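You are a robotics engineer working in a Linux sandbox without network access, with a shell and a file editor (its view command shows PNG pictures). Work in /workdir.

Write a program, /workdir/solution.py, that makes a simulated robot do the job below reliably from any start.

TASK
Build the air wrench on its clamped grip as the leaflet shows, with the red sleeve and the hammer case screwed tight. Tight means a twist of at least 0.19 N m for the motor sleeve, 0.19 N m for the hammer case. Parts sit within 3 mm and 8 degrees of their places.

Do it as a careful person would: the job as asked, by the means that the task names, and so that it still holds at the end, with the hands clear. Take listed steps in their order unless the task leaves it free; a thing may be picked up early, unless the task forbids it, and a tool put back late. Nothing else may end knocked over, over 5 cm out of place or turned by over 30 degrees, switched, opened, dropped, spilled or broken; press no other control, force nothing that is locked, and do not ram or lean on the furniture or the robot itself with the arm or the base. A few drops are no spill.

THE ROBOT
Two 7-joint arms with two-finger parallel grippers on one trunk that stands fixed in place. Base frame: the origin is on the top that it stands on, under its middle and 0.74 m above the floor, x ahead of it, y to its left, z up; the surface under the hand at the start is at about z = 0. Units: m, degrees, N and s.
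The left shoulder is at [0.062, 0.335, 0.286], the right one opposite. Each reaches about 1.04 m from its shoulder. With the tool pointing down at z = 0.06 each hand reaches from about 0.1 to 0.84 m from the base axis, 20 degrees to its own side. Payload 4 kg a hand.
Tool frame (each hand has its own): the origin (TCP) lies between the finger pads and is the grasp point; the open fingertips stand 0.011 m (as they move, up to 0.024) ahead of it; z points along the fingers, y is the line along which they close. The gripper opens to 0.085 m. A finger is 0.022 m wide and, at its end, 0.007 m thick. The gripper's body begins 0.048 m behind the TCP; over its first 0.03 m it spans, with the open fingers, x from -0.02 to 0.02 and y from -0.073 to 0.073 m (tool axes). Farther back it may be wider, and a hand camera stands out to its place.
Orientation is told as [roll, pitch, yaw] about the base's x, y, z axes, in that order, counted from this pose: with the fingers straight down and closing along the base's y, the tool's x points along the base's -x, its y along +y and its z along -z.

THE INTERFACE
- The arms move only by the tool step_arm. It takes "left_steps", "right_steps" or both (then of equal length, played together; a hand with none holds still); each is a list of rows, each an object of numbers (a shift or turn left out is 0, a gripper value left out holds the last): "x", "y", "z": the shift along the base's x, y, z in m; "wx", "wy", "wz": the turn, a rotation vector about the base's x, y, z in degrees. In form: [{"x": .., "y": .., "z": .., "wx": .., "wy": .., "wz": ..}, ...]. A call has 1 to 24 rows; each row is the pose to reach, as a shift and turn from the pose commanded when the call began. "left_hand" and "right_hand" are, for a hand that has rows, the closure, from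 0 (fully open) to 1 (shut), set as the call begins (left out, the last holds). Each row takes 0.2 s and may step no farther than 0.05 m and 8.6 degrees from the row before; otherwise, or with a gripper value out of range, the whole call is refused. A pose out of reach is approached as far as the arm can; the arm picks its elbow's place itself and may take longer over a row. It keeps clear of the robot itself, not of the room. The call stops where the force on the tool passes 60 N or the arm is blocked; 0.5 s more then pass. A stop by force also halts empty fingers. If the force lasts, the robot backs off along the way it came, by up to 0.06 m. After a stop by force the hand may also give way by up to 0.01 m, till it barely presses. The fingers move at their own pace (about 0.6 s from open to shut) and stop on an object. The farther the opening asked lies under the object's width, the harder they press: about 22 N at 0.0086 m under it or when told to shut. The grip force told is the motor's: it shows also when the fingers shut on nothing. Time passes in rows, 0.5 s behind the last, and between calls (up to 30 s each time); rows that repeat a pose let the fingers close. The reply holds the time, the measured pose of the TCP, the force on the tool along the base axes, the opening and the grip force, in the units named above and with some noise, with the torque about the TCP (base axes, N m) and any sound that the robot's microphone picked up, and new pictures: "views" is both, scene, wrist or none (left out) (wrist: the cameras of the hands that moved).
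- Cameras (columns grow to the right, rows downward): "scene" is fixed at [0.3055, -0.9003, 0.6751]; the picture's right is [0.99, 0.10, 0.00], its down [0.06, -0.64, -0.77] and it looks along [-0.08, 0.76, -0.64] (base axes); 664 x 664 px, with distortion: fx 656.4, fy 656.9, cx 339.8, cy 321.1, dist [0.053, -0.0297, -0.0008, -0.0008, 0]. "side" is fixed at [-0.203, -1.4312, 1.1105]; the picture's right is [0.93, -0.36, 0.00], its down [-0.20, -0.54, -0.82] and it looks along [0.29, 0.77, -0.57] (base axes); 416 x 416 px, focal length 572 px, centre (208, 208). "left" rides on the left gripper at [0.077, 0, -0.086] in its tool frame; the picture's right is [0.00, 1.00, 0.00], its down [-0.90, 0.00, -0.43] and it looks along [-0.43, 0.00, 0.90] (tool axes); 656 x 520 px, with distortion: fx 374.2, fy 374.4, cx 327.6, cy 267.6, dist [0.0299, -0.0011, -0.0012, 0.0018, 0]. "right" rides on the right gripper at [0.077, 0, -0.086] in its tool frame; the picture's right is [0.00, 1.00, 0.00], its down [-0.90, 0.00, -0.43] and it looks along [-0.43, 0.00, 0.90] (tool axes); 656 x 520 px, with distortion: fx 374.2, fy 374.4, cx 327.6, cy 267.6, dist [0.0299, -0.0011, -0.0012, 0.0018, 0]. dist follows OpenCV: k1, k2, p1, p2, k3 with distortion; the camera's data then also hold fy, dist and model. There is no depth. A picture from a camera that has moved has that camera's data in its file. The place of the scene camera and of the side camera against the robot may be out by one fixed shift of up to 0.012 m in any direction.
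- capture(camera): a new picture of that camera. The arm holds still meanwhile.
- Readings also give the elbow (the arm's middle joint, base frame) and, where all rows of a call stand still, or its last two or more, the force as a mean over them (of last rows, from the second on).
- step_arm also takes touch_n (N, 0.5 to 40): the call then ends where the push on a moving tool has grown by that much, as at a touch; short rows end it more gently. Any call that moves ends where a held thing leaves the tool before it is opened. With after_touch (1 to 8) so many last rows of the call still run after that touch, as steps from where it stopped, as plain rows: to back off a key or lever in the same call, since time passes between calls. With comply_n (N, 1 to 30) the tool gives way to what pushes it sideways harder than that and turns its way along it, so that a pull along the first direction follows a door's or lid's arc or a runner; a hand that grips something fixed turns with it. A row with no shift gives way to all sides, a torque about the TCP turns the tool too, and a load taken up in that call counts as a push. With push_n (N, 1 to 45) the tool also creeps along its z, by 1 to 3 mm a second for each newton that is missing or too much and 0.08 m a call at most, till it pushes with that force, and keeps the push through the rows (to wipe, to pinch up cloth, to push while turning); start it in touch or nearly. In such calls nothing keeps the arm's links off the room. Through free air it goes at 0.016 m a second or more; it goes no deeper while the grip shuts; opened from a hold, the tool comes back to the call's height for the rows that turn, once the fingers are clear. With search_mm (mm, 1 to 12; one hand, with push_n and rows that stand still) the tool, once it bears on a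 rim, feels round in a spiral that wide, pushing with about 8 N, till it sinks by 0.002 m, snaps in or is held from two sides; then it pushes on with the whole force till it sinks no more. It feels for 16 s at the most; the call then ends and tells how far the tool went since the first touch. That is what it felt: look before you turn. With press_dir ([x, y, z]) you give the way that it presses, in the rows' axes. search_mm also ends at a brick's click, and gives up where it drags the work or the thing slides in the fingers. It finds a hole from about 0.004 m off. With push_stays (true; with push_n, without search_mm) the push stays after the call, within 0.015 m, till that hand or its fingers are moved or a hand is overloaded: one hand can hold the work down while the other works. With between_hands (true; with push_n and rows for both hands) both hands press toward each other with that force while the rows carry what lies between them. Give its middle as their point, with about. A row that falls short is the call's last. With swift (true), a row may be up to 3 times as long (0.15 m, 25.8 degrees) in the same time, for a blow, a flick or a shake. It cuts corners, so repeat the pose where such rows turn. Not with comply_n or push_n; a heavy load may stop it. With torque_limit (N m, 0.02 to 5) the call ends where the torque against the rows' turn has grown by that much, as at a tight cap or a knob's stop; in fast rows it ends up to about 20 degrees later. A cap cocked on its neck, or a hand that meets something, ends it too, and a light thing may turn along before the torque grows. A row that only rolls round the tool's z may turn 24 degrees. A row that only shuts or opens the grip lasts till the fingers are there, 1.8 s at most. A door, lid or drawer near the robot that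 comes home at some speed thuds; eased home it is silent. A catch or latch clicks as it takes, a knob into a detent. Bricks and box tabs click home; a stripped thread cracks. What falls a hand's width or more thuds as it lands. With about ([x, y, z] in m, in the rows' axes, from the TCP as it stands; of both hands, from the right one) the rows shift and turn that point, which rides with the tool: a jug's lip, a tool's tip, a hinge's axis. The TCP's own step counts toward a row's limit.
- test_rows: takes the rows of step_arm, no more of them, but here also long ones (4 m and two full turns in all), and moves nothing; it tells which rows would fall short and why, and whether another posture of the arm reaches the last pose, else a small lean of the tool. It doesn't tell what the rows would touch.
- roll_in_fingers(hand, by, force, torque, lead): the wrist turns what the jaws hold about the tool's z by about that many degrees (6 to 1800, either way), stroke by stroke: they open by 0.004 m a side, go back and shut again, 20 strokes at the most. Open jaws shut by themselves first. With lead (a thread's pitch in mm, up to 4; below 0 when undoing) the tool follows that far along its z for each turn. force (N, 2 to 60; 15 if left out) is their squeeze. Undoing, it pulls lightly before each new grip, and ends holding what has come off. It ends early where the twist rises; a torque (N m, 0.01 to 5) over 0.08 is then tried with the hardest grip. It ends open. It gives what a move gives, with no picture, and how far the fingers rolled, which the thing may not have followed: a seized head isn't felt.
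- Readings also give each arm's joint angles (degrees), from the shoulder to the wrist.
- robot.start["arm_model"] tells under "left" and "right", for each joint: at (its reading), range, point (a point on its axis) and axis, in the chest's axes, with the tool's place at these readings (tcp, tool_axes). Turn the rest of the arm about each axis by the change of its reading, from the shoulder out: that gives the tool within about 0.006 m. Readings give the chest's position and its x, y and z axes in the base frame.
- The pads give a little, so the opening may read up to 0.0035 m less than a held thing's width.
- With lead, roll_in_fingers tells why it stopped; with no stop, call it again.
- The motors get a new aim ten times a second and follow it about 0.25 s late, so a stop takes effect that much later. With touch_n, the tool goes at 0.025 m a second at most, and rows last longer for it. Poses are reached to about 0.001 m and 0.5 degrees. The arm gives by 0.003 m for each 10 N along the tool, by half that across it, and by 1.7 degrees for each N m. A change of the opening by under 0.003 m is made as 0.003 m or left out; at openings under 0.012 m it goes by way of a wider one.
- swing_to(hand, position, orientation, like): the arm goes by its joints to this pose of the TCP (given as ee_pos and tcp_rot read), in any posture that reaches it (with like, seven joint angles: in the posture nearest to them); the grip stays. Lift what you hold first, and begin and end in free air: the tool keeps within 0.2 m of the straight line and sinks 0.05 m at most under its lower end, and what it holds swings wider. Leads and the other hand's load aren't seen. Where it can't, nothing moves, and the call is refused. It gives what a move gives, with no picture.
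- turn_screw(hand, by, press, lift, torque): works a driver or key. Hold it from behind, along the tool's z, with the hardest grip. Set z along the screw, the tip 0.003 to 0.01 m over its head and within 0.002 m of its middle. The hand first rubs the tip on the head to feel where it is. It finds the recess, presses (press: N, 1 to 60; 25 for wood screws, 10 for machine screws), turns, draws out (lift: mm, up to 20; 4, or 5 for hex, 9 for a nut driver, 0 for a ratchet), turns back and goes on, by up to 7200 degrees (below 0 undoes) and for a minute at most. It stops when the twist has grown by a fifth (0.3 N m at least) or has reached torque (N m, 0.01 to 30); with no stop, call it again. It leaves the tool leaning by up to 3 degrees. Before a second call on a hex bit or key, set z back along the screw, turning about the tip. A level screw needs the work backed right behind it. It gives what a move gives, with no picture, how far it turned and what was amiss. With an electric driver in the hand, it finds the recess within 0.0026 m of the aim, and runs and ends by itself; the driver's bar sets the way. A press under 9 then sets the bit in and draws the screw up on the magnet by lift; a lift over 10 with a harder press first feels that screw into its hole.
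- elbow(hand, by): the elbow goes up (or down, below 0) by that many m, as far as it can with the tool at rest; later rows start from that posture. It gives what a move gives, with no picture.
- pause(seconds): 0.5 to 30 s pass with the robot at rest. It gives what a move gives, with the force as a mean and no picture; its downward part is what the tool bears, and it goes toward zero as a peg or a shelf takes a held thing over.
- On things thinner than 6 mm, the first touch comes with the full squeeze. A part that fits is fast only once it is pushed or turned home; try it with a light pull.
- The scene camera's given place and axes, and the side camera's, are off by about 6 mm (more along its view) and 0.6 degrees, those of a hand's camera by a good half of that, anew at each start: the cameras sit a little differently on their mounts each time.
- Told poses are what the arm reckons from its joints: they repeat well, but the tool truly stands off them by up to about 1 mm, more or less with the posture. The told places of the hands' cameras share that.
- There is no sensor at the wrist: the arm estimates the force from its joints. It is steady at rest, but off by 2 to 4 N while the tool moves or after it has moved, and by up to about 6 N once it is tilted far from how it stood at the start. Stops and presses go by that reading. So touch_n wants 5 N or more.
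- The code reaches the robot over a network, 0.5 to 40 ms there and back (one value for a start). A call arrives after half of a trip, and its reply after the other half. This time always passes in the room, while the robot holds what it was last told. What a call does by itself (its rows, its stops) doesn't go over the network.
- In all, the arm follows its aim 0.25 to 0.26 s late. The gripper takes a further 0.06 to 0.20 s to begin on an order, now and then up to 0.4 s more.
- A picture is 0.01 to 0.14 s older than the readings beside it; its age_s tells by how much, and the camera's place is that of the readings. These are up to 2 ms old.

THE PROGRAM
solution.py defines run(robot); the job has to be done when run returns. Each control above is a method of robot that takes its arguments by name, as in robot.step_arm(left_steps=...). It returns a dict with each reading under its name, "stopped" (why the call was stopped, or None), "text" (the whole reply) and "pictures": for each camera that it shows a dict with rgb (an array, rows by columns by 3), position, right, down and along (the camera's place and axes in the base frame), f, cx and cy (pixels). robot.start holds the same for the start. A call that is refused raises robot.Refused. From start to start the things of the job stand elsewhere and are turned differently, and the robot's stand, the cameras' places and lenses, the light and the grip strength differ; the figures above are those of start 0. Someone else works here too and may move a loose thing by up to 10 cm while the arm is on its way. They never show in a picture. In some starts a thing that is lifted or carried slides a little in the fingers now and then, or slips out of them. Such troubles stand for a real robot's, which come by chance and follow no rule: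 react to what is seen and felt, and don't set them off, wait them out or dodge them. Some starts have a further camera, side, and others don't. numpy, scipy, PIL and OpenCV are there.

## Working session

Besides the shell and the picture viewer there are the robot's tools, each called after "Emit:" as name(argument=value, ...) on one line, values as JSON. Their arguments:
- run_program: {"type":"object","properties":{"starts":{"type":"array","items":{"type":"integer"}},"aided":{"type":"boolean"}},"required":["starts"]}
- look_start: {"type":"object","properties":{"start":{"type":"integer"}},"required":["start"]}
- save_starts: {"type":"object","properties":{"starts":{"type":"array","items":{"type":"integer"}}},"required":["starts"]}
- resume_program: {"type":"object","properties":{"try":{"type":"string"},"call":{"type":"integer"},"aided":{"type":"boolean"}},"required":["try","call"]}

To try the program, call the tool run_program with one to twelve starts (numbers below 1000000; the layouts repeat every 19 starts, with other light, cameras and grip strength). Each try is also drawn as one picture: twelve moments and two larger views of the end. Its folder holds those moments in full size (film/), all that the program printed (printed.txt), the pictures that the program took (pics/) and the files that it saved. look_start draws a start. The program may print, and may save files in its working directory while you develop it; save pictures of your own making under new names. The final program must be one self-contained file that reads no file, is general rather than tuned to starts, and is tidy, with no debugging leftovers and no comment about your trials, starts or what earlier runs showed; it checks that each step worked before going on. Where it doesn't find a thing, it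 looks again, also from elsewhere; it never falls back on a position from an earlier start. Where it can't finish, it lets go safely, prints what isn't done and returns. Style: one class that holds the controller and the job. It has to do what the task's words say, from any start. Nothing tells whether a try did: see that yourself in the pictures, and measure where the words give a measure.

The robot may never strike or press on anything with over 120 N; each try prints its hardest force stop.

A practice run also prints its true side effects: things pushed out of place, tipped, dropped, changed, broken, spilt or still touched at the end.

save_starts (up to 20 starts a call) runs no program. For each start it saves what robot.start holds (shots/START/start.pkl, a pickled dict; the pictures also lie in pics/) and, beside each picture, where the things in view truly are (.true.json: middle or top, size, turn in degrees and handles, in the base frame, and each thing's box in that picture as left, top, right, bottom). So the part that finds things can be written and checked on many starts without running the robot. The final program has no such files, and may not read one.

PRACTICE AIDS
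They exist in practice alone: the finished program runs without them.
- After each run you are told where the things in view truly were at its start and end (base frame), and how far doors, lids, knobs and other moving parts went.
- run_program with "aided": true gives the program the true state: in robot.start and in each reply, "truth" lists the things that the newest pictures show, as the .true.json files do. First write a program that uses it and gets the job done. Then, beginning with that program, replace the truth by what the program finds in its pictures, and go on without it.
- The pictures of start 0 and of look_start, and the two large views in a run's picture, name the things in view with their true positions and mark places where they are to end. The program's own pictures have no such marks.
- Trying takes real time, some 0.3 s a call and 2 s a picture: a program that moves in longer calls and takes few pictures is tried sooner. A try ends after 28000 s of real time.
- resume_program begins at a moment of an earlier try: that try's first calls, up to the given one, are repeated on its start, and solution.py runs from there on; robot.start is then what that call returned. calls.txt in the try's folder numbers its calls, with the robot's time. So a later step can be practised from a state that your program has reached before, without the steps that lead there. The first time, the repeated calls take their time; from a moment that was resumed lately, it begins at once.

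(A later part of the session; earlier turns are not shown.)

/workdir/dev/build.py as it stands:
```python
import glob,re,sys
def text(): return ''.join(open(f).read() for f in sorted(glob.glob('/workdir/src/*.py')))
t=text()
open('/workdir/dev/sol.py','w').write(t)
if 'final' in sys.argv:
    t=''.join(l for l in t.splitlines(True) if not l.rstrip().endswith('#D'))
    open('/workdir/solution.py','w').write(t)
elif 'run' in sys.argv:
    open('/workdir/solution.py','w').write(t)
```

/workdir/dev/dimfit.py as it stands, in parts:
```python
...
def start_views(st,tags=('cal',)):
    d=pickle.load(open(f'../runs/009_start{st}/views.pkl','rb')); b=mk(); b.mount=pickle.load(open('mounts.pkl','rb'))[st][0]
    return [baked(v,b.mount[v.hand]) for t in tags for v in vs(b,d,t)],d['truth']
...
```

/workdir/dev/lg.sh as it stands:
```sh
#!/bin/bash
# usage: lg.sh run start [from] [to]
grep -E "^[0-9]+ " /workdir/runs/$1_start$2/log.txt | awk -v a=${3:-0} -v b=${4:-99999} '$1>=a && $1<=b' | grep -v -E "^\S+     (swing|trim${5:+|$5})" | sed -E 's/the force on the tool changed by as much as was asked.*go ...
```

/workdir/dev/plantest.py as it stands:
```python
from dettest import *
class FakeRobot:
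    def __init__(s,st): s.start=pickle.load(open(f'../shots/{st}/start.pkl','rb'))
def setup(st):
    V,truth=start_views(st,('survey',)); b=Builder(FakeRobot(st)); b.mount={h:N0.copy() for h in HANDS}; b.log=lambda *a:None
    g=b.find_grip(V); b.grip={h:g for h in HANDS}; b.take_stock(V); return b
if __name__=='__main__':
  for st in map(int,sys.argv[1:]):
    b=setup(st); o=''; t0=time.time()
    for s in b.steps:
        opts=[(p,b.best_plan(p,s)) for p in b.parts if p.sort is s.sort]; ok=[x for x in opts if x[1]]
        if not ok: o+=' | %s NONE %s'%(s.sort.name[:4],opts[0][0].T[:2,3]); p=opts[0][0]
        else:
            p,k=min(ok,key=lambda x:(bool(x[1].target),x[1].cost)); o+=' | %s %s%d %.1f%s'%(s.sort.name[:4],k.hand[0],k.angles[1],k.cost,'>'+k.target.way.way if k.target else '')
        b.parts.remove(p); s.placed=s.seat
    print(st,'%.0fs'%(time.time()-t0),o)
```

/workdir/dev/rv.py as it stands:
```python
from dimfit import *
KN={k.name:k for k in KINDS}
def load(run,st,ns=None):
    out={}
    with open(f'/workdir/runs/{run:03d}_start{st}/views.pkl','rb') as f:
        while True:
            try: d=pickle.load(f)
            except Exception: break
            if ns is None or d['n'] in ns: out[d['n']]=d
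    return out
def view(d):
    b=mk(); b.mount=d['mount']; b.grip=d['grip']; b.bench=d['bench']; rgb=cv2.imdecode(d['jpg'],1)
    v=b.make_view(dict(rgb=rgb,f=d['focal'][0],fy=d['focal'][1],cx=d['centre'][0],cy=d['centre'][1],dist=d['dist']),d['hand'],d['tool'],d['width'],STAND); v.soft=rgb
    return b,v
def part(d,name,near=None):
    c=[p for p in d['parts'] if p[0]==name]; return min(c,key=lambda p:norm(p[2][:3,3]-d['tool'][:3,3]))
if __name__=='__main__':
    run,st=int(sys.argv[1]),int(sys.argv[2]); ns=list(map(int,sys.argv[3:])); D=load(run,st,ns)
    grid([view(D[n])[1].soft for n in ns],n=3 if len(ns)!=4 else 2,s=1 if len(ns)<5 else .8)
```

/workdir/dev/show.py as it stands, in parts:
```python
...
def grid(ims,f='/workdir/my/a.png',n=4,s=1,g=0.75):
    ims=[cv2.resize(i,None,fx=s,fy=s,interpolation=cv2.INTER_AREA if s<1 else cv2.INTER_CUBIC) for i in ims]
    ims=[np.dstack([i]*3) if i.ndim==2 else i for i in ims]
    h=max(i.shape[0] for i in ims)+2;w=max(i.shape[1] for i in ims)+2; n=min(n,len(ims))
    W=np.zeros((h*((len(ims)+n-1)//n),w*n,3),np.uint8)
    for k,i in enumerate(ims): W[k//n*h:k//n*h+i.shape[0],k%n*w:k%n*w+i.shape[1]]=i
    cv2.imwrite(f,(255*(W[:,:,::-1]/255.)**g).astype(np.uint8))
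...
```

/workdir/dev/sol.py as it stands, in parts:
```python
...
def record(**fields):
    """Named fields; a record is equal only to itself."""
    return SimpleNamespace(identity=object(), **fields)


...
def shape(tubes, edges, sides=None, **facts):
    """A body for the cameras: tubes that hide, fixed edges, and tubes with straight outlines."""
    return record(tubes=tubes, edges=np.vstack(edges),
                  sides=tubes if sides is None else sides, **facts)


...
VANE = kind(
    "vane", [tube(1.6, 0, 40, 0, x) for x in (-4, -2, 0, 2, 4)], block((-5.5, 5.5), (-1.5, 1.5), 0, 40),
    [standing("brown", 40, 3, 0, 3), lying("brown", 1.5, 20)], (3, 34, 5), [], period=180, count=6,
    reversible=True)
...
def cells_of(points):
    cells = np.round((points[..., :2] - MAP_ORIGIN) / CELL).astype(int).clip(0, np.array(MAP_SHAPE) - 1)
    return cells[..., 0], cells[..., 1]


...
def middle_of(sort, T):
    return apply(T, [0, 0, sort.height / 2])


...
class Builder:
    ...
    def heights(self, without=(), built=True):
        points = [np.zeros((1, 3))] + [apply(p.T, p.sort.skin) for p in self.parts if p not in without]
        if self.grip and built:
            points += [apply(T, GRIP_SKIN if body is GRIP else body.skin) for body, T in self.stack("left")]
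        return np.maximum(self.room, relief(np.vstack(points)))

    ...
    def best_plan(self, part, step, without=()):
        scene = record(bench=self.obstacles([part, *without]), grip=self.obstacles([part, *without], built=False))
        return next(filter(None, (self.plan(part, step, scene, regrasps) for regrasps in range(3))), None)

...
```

```bash
cd /workdir/dev && cat dimfit.py dettest.py show.py top.py; python3 rv.py 10 0 163 164 165 166; dev/lg.sh 010 0 880 1000 2>/dev/null || ./lg.sh 010 0 850 1000
```

```text
from sol import *
Record=record
import pickle,sys
from show import grid
np.set_printoptions(precision=2,suppress=True,linewidth=170)
a_=math.radians(25.5); N0=frame([.077,0,-.086],np.c_[[0,1,0],[-math.cos(a_),0,-math.sin(a_)],[-math.sin(a_),0,math.cos(a_)]])
BALLS=np.array([[.06,y,z,.047] for y in(-.33,.33) for z in np.arange(.02,.34,.03)]+[[0,0,z,.045] for z in(.02,.05,.08)]+[[0,0,z,.025] for z in np.arange(.1,.4,.02)])
def mk():
    b=Builder.__new__(Builder); b.mount={h:N0.copy() for h in HANDS}; return b
def vs(b,d,tag,h=None): return [b.make_view(p,p['hand'],p['tool'],p['width'],BALLS) for p in d['views'] if p['tag']==tag and h in(None,p['hand'])]
def nud(x): return frame(x[:3],Rotation.from_rotvec(x[3:],degrees=True).as_matrix())
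def twist(T,x): return frame(T[:3,3]+x[:3],Rotation.from_rotvec(x[3:],degrees=True).as_matrix()@T[:3,:3])
def draw(b,v,body,T,s=3,reach=2,pad=12,**kw):
    P,uv,n=b.outline(v,body,T,**kw); off,w=b.find_edges(v,uv,n,reach)
    box=np.r_[uv.min(0)-pad,uv.max(0)+pad].astype(int).clip(0,[655,519,655,519])
    im=cv2.resize(v.soft[box[1]:box[3],box[0]:box[2]],None,fx=s,fy=s,interpolation=cv2.INTER_CUBIC)
    for p,k,o in zip((uv-box[:2]+.5)*s-.5,w,off): cv2.circle(im,(int(p[0]*8),int(p[1]*8)),7,(0,255,255) if k>0.4 and abs(o)<0.8 else (255,0,255),-1,cv2.LINE_AA,3)
    return im
def dimstep(b,fn,D,items,reach,keys=None,**kw):
    "items: (view,T). returns normal-equation rows for dims by finite differences"
    keys=keys or list(D); Js,rs,ws=[],[],[]
    for v,T in items:
        eye=apply(inv(T),b.camera(v)[:3,3])
        def S(D):
            body=fn(Record(**D)); return np.vstack([body.edges]+[flanks(s,eye) for s in body.sides]),body
        s0,body=S(D); P=apply(T,s0[:,:3]); uv=b.project(v,P); n=unit(b.project(v,P+1e-4*s0[:,3:]@T[:3,:3].T)-uv)[:,::-1]*[1,-1]
        ok=~hidden(body.tubes,s0[:,:3],eye)
        if not kw.get('on_hand'): ok&=sample(v.free,uv[None],cv2.INTER_NEAREST)[0]>0
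        if ok.sum()<3: continue
        off,w=b.find_edges(v,uv[ok],n[ok],reach); J=[]
        for k in keys:
            for e in(1e-4,-1e-4):
                s1=S({**D,k:D[k]+e})[0]
                if len(s1)==len(s0): break
            J.append(((b.project(v,apply(T,s1[:,:3]))-uv)*n).sum(1)[ok]/e)
        Js.append(np.array(J).T); rs.append(off); ws.append(w)
    return np.vstack(Js),np.concatenate(rs),np.concatenate(ws)
import json
def jview(b,f,width=0.085):
    d=json.load(open(f+'.json')); d['rgb']=cv2.imread(f+'.png')[:,:,::-1].copy(); h=f.split('_')[-1]
    u,_,vt=np.linalg.svd(np.c_[d['right'],d['down'],d['along']]); C=frame(d['position'],u@vt)
    a=math.radians(25.5); N=frame([.077,0,-.086],np.c_[[0,1,0],[-math.cos(a),0,-math.sin(a)],[-math.sin(a),0,math.cos(a)]])
    return b.make_view(d,h,C@inv(N),width)
def crop(b,v,p,r=0.035,n=300):
    "virtual pinhole looking at p, z up"
    e=b.camera(v)[:3,3]; a=unit(np.array(p)-e); rt=unit(np.cross(a,Z)) if abs(a[2])<.98 else -Y; rt=unit(rt-a*(a@rt)); dn=np.cross(a,rt); s=np.linspace(-r,r,n)
    return sample(v.soft,b.project(v,np.array(p)+s[None,:,None]*rt+s[:,None,None]*dn),cv2.INTER_CUBIC)
import glob
MT=None
def baked(v,m):
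    v.tool0=v.tool; v.tool=v.tool@m@inv(N0); return v
def old003():
    b=mk(); b.mount=pickle.load(open('mounts.pkl','rb'))[0][0]; V={}
    for f in glob.glob('../runs/003_start0/pics/*.png'):
        if '/000' in f: continue
        v=jview(b,f[:-4]); v.tool=shifted(v.tool,-np.array([.92,-.64,0] if v.hand=='left' else [-.19,1.41,-.3])*MM); V[int(f.split('/')[-1][:3])]=baked(v,b.mount[v.hand])
    return V
def start_views(st,tags=('cal',)):
    d=pickle.load(open(f'../runs/009_start{st}/views.pkl','rb')); b=mk(); b.mount=pickle.load(open('mounts.pkl','rb'))[st][0]
    return [baked(v,b.mount[v.hand]) for t in tags for v in vs(b,d,t)],d['truth']
def near(b,V,p,dmax=0.26,m=40):
    o=[]
    for v in V:
        u=b.project(v,np.array(p))
        if m<u[0]<656-m and m<u[1]<320 and norm(b.camera(v)[:3,3]-p)<dmax: o.append(v)
    return o
def dims(b,fn,D,items,keys,spread,reaches=(3,3,2,2,2,1.5,1.5,1.5)):
    "items: [T,views]"
    spread=np.array(spread,float); D.update({k:D[k]+0.0013*(i+1) for i,k in enumerate(keys)})
    for reach in reaches:
        H=np.eye(len(keys))*.3; g=np.zeros(len(keys)); ms=[]
        for it in items:
            body=fn(Record(**D)); it[0],_=b.fit(body,it[0],it[1],spread,(reach,)); T=it[0]; JJ=[];BB=[];rr=[];ww=[]
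            for v in it[1]:
                eye=apply(inv(T),b.camera(v)[:3,3]); s0=np.vstack([body.edges]+[flanks(s,eye) for s in body.sides]); P=apply(T,s0[:,:3]); uv=b.project(v,P); n=unit(b.project(v,P+1e-4*s0[:,3:]@T[:3,:3].T)-uv)[:,::-1]*[1,-1]
                ok=~hidden(body.tubes,s0[:,:3],eye)&(sample(v.free,uv[None],cv2.INTER_NEAREST)[0]>0)
                if ok.sum()<3: continue
                J,r,w=dimstep(b,fn,D,[(v,T)],reach,keys)
                B=np.array([((b.project(v,apply(twisted(T,e*spread*.01),s0[:,:3]))-uv)*n).sum(1)[ok]*100 for e in np.eye(6)]).T
                JJ.append(J);BB.append(B);rr.append(r);ww.append(w)
            if not JJ: continue
            J,B,r,w=map(np.concatenate,(JJ,BB,rr,ww)); ms.append(np.median(abs(r[w>.2]))) if (w>.2).any() else 0
            w=w/(1+(r/(0.3*reach))**2); Bi=inv(B.T@(B*w[:,None])+np.eye(6)); JB=J.T@(B*w[:,None])
            H+=J.T@(J*w[:,None])-JB@Bi@JB.T; g+=J.T@(w*r)-JB@Bi@B.T@(w*r)
        for k,x in zip(keys,np.linalg.solve(H,g)): D[k]=float(D[k]+np.clip(1.4*x,-1,1))
    print({k:round(x,2) for k,x in D.items()},'res %.2f'%np.median(ms),len(items),sum(len(i[1]) for i in items))
def dcrop(b,v,body,T,n=300,**kw):
    im=draw(b,v,body,T,1,**kw); return draw(b,v,body,T,n/max(im.shape),**kw)
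def rectv(b,v,o,u,w,hw,hh,res=0.2,grid=10):
    a,c=np.meshgrid(np.arange(-hw,hw,res),np.arange(hh,-hh,-res)); im=sample(v.soft,b.project(v,np.array(o)+(a[...,None]*u+c[...,None]*w)*MM),cv2.INTER_CUBIC).copy()
    for k in range(-int(hw/grid),int(hw/grid)+1): x=int(round((k*grid+hw)/res)); im[::5,min(x,im.shape[1]-1)]=(0,255,255) if k else (255,255,0)
    for k in range(-int(hh/grid),int(hh/grid)+1): y=int(round((hh-k*grid)/res)); im[min(y,im.shape[0]-1),::5]=(0,255,255) if k else (255,255,0)
    return im
from top import *
import time
NM={'sealed bearing':'bearing','bronze end plate':'bronze plate','alloy end plate':'alloy plate','vane rotor':'rotor','motor cylinder':'cylinder','hammer cage':'cage','cam bush':'bush','hammer pin':'pin','cam spring':'spring','drive anvil':'anvil','motor sleeve':'sleeve','vane':'vane'}
if __name__=='__main__':
  ims=[]
  for st in map(int,sys.argv[1:]):
    V,truth=start_views(st,('survey',)); b=mk(); t0=time.time(); b.parts=[]
    g=b.find_grip(V); G=pickle.load(open('mounts.pkl','rb'))[st][1]['left']
    b.map_room(V,g); miss=b.find_parts(V,g,[k for k in KINDS for _ in range(k.count)]); b.map_room(V,g)
    o='%d grip %.1f %.1fs miss %s\n  '%(st,norm(g[:2,3]-G[:2,3])*1e3,time.time()-t0,[k.name for k in miss])
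    for k in KINDS:
        o+=' | '+k.name[:4]
        for c in sorted([p for p in b.parts if p.sort is k],key=lambda p:p.score)[:2]:
            p=middle_of(k,c.T); d=min([norm(p[:2]-t['centre'][:2]) for t in truth if NM[t['name']]==k.name]+[9])
            o+=' %d/%d%s'%(c.score*100,c.merit*100,'' if d<.003 else '?' if d>.02 else '(%.0f)'%(d*1e3))
        rest=[c for c in b.found if c.sort is k and not any(overlap(c,p) for p in b.parts)]
        if rest: c=max(rest,key=lambda c:c.score); o+=' x%d/%d'%(c.score*100,c.merit*100)
    print(o)
    im=top(b,V,0.02); im[...,2]=np.maximum(im[...,2],np.clip(b.room*1500,0,200)+(b.room>0)*55)
    for p in b.parts:
        r,c=cells_of(apply(p.T,p.sort.skin)); m=np.zeros(MAP_SHAPE,np.uint8); m[r,c]=1; im[(grown(m,.002)-m)>0]=(255,255,0)
    ims.append(im[50:420,100:750][::-1,::-1].copy())
  grid(ims,n=3)
import pickle,sys,numpy as np,cv2
def grid(ims,f='/workdir/my/a.png',n=4,s=1,g=0.75):
    ims=[cv2.resize(i,None,fx=s,fy=s,interpolation=cv2.INTER_AREA if s<1 else cv2.INTER_CUBIC) for i in ims]
    ims=[np.dstack([i]*3) if i.ndim==2 else i for i in ims]
    h=max(i.shape[0] for i in ims)+2;w=max(i.shape[1] for i in ims)+2; n=min(n,len(ims))
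    W=np.zeros((h*((len(ims)+n-1)//n),w*n,3),np.uint8)
    for k,i in enumerate(ims): W[k//n*h:k//n*h+i.shape[0],k%n*w:k%n*w+i.shape[1]]=i
    cv2.imwrite(f,(255*(W[:,:,::-1]/255.)**g).astype(np.uint8))
if __name__=='__main__':
    d=pickle.load(open(f'../runs/009_start{sys.argv[1]}/views.pkl','rb'))
    grid([v['rgb'] for v in d['views'] if v['tag']==sys.argv[2]],s=0.7)
from dimfit import *
def top(b,V,z=0.0):
    acc=0;n=0
    for v in V:
        ims=b.from_above(v,[v.soft,v.clear],z)
        c=b.camera(v)[:3,3]; xs=MAP_ORIGIN[0]+np.arange(MAP_SHAPE[0])*CELL; ys=MAP_ORIGIN[1]+np.arange(MAP_SHAPE[1])*CELL
        w=(ims[1]>.99)/(((xs[:,None]-c[0])**2+(ys-c[1])**2)+.01)**6
        acc=acc+ims[0]*w[...,None]; n=n+w
    return (acc/(n[...,None]+1e-9)).astype(np.uint8)
if __name__=='__main__':
    ims=[]
    for st in map(int,sys.argv[1:]):
        V,truth=start_views(st,('survey',)); b=mk(); ims.append(top(b,V)[::-1,::-1].copy())
    grid(ims,n=2)
850     look 144
850   seen pin 0.35 [-0.4 -0.5] 
851     look 145
851   seen pin 0.21 [-0.6 -0.1] 
854   at [-0.1 -0.2 0.2]
855   shut 8.10 [-0.3 -0.0 0.1] [0.7 -0.4 1.8]
862     look 146
862   held 0.22 0.55 [-0.0 0.0 -0.0] [0.0 0.2] 8.10
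866   down TOUCH [-0.2 -0.1 -0.4] [0.1 -1.5 1.5]
868 PICK pin up [160.0 -120.0 -0.6] left [80.0] 0.01 21.00 None
873     look 147
873   seen pin 0.40 [0.2 0.3] 
874     look 148
874   seen pin 0.24 [-0.0 -0.2] 
877   at [0.3 -0.1 -0.4]
878   shut 8.10 [-0.1 0.2 -0.5] [0.3 -2.2 1.1]
883     look 149
883   held 0.31 0.71 [-0.2 0.0 -0.1]  8.10
883   sight 0.73 [0.5 -0.2] [0.0 0.0 -1.2]
887     look 150
889   in False 135.98 want 136.00 [-0.4 0.3] [-0.2 -1.0 1.6]
889     look 151
893     look 152
893   sight 0.82 [0.4 -0.1] 
893 PICK bush up [342.8 -230.7 -0.6] left [120.0] 0.01 31.00 None
897     look 153
897   seen bush 0.45 [-0.9 -0.4] 
898     look 154
898   seen bush 0.44 [0.2 0.4] 
901   at [-0.4 0.4 -0.1]
902   shut 18.00 [0.5 -0.2 0.1] [-0.7 -0.9 1.2]
907     look 155
907   held 0.39 0.66 [-0.0 0.1 -0.0] [0.0 -0.4 -0.0] 18.00
907   sight 0.76 [0.0 -0.2] [0.0 0.0 0.8]
908     look 156
910   in False 147.98 want 148.00 [0.2 0.1] [-0.5 0.1 0.1]
910     look 157
914     look 158
914   sight 0.71 [0.4 0.2] 
914 PICK spring up [474.9 -141.8 -0.6] left [150.0] 0.47 29.60 None
918     look 159
918   seen spring 0.37 [-0.5 -1.0] 
919     look 160
919   seen spring 0.29 [0.4 0.2] 
921   at [0.2 0.1 -0.1]
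922   shut 16.80 [-0.1 0.2 -0.1] [-0.6 -1.4 2.0]
927     look 161
927   held 0.20 0.39  [0.0 -0.3] 16.80
927   sight 0.75 [0.1 -0.1] [0.0 0.0 0.4]
930     look 162
931   in False 143.28 want 143.50 [-0.1 0.5] [-0.5 -1.3 2.3]
931     look 163
935     look 164
935   sight 0.66 [0.0 0.2] 
935 PICK anvil side [401.7 -387.4 17.0] left [270.0 -55.0] 7.99 33.00 None
942     look 165
942   seen anvil 0.37 [-1.8 -0.5] [-0.0 -0.0 -0.3]
943     look 166
943   seen anvil 0.36 [0.7 -0.1] [-0.0 0.0 0.3]
946   at [-0.2 -0.2 -0.8]
948   shut 20.00 [-0.1 0.0 -0.1] [0.9 -2.4 -0.2]
950 STOP left the held thing left the tool [-0.2 -0.0 -0.6]  allow a turn about the tool's z of: [140.0, -270.0]
956   LOST anvil 0.00
967     look 167
970     look 168
971     look 169
974     look 170
978     look 171
981     look 172
983     look 173
987     look 174
987 stock []
987 FAILED the anvil can't be found or reached
```

View /workdir/my/a.png

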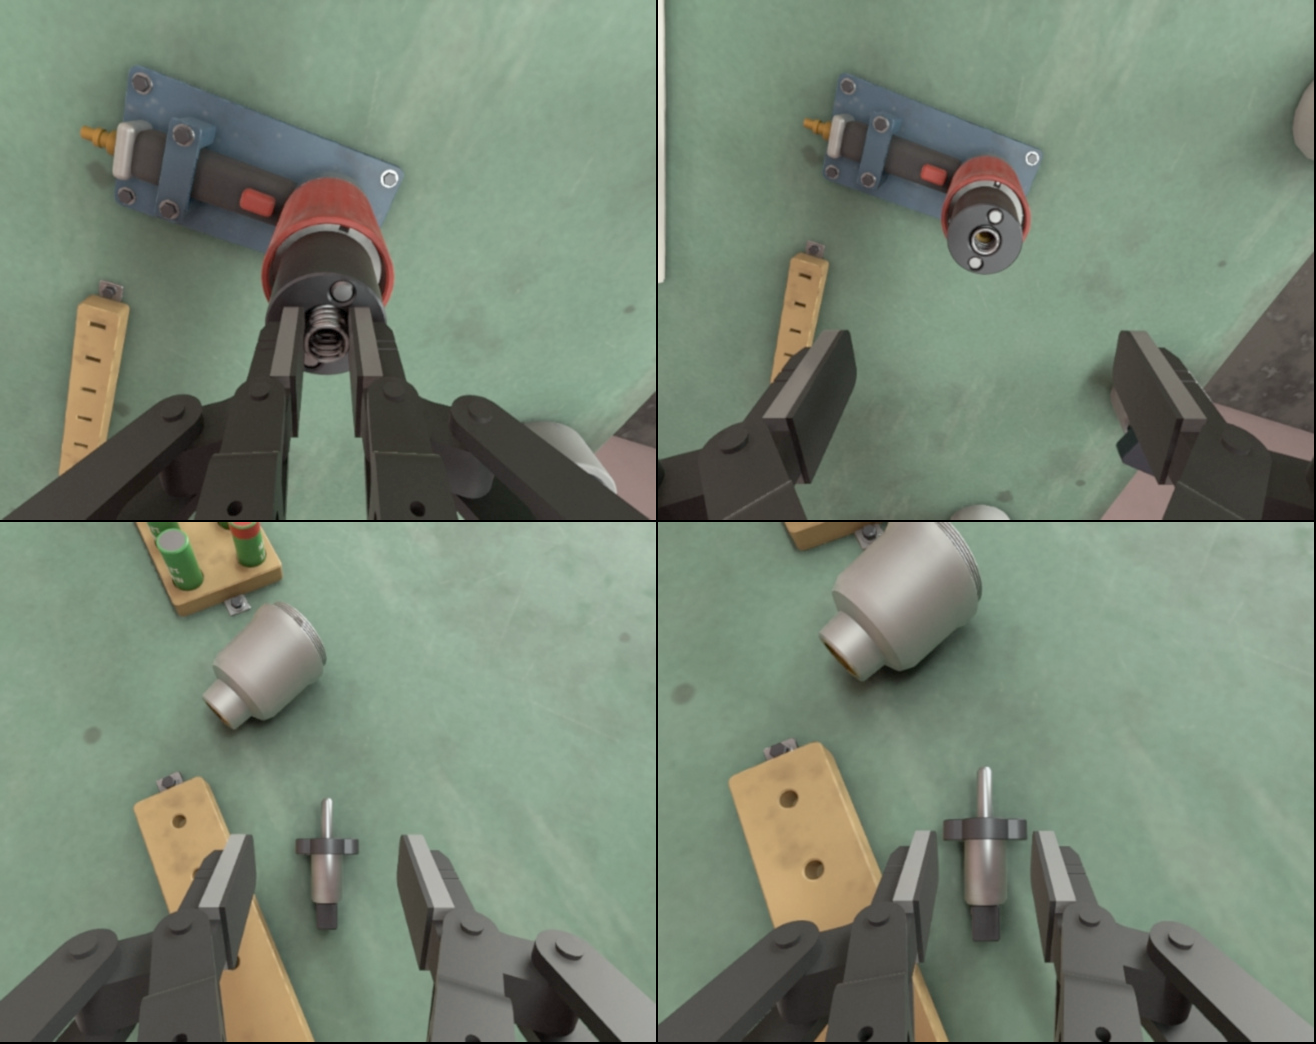

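View /workdir/my/leaf.png

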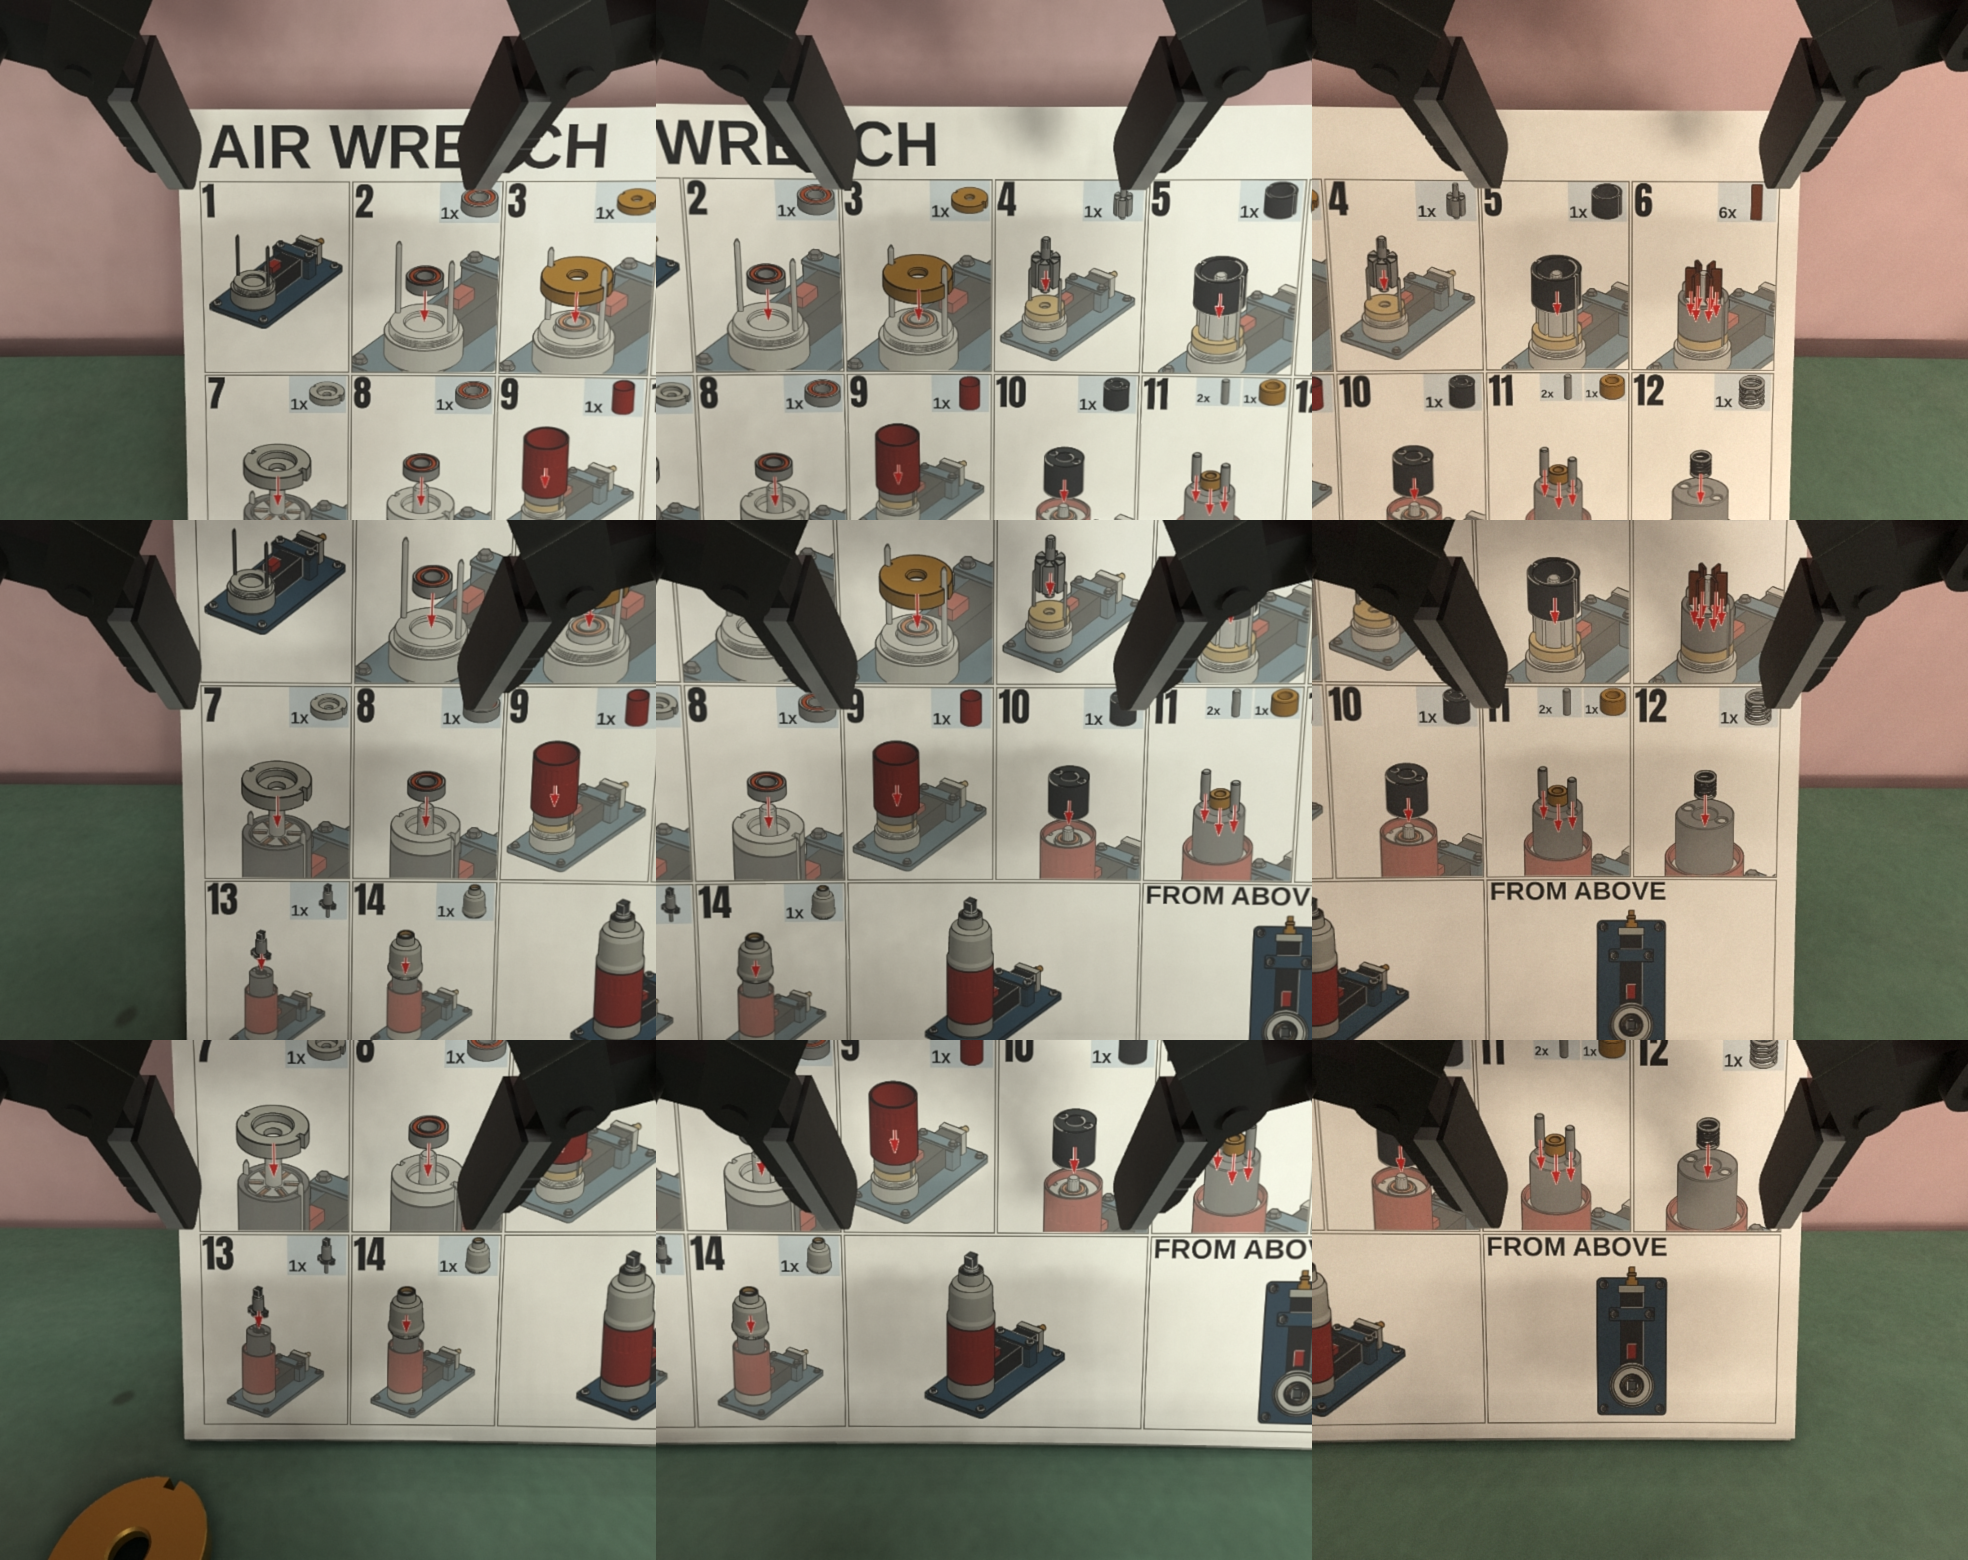

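```bash
cd /workdir/dev && python3 - <<'E'
import cv2,numpy as np
im=cv2.imread('../my/leaf.png')
def c(x0,y0,x1,y1,s): return cv2.resize(im[y0:y1,x0:x1],None,fx=s,fy=s,interpolation=cv2.INTER_CUBIC)
a=c(205,1235,350,1420,5); b=c(905,1240,1085,1425,5); d=c(1540,1260,1700,1425,5); e=c(205,885,350,1040,5)
h=max(i.shape[0] for i in (a,b,d))
W=np.hstack([np.pad(i,((0,h-i.shape[0]),(0,0),(0,0))) for i in (a,b,d)])
cv2.imwrite('../my/a.png',cv2.resize(W,None,fx=.8,fy=.8))
E
ls ../runs/005_start0/pics ../runs/002_start0/pics ../runs/003_start0/pics | head -60
```

```text
../runs/002_start0/pics:
000_left.json
000_left.png
000_right.json
000_right.png
000_scene.json
000_scene.png
000_side.json
000_side.png
003_left.json
003_left.png
005_left.json
005_left.png
008_left.json
008_left.png
011_left.json
011_left.png
013_left.json
013_left.png
015_left.json
015_left.png
021_right.json
021_right.png
023_right.json
023_right.png
026_right.json
026_right.png

../runs/003_start0/pics:
000_left.json
000_left.png
000_right.json
000_right.png
000_scene.json
000_scene.png
000_side.json
000_side.png
004_left.json
004_left.png
008_left.json
008_left.png
012_left.json
012_left.png
016_left.json
016_left.png
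020_left.json
020_left.png
025_left.json
025_left.png
029_left.json
029_left.png
033_left.json
033_left.png
037_left.json
037_left.png
040_left.json
040_left.png
046_right.json
046_right.png
050_right.json
```

View /workdir/my/a.png

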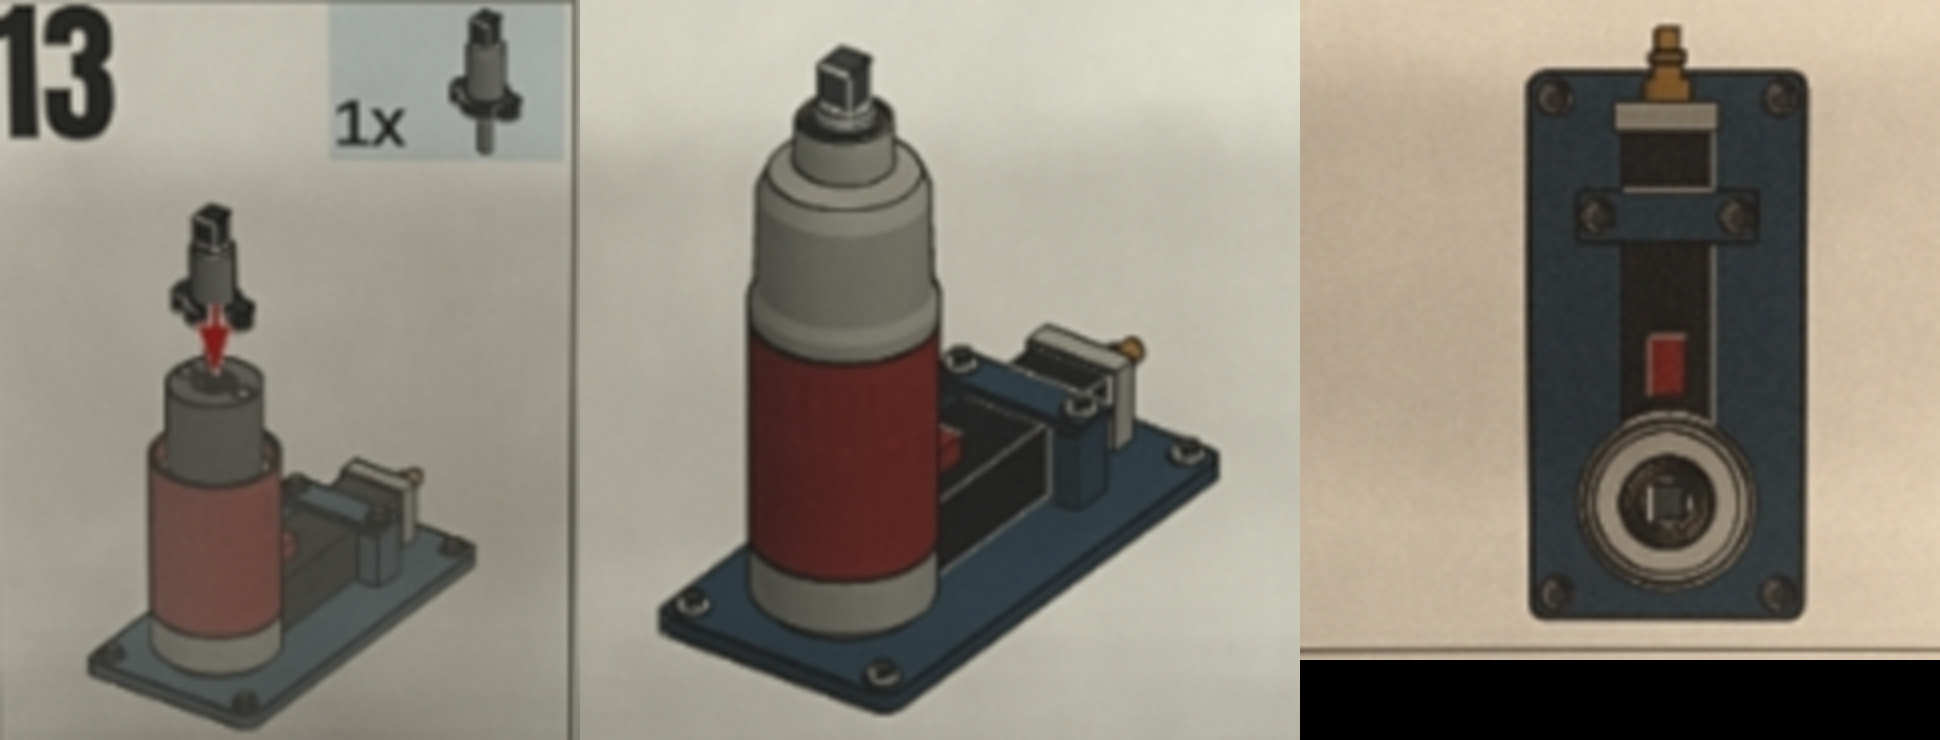

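```bash
cd /workdir/dev && python3 build.py && cat > nonetest.py <<'E'
from plantest import *
ims=[]
for st in map(int,sys.argv[1:]):
    V,truth=start_views(st,('survey',)); b=setup(st); T0=top(b,V,0.015); o=''
    for s in b.steps:
        opts=[(p,b.best_plan(p,s)) for p in b.parts if p.sort is s.sort] if s.sort is not VANE else [([p for p in b.parts if p.sort is VANE][0],record(target=None,cost=0))]
        ok=[x for x in opts if x[1]]
        if not ok:
            p=opts[0][0]; c=middle_of(p.sort,p.T); r,cc=[int(x) for x in cells_of(c)]
            im=T0.copy(); H=b.heights([p]); e=cv2.Canny((np.clip(H*8000,0,255)).astype(np.uint8),30,60); im[e>0]=(255,255,0)
            im=np.pad(im,((70,70),(70,70),(0,0)))[r:r+140,cc:cc+140][::-1,::-1].copy(); im=cv2.resize(im,None,fx=2.5,fy=2.5)
            cv2.putText(im,'%d %s %.2f %.2f'%(st,s.sort.name,*c[:2]),(3,14),0,.5,(255,255,255),1); ims.append(im)
        else: p,k=min(ok,key=lambda x:(bool(x[1].target),x[1].cost))
        b.parts.remove(p); s.placed=s.seat
pickle.dump(ims,open('none%s.pkl'%sys.argv[1],'wb'))
E
(python3 nonetest.py 0 1 2 3 4 5 & python3 nonetest.py 6 7 8 9 10 11; wait); python3 -c "
from show import *
grid(pickle.load(open('none0.pkl','rb'))+pickle.load(open('none6.pkl','rb')),n=5,f='/workdir/my/b.png')"; python3 rv.py 10 1 88 89 90 91
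```

```text
(no output)
```

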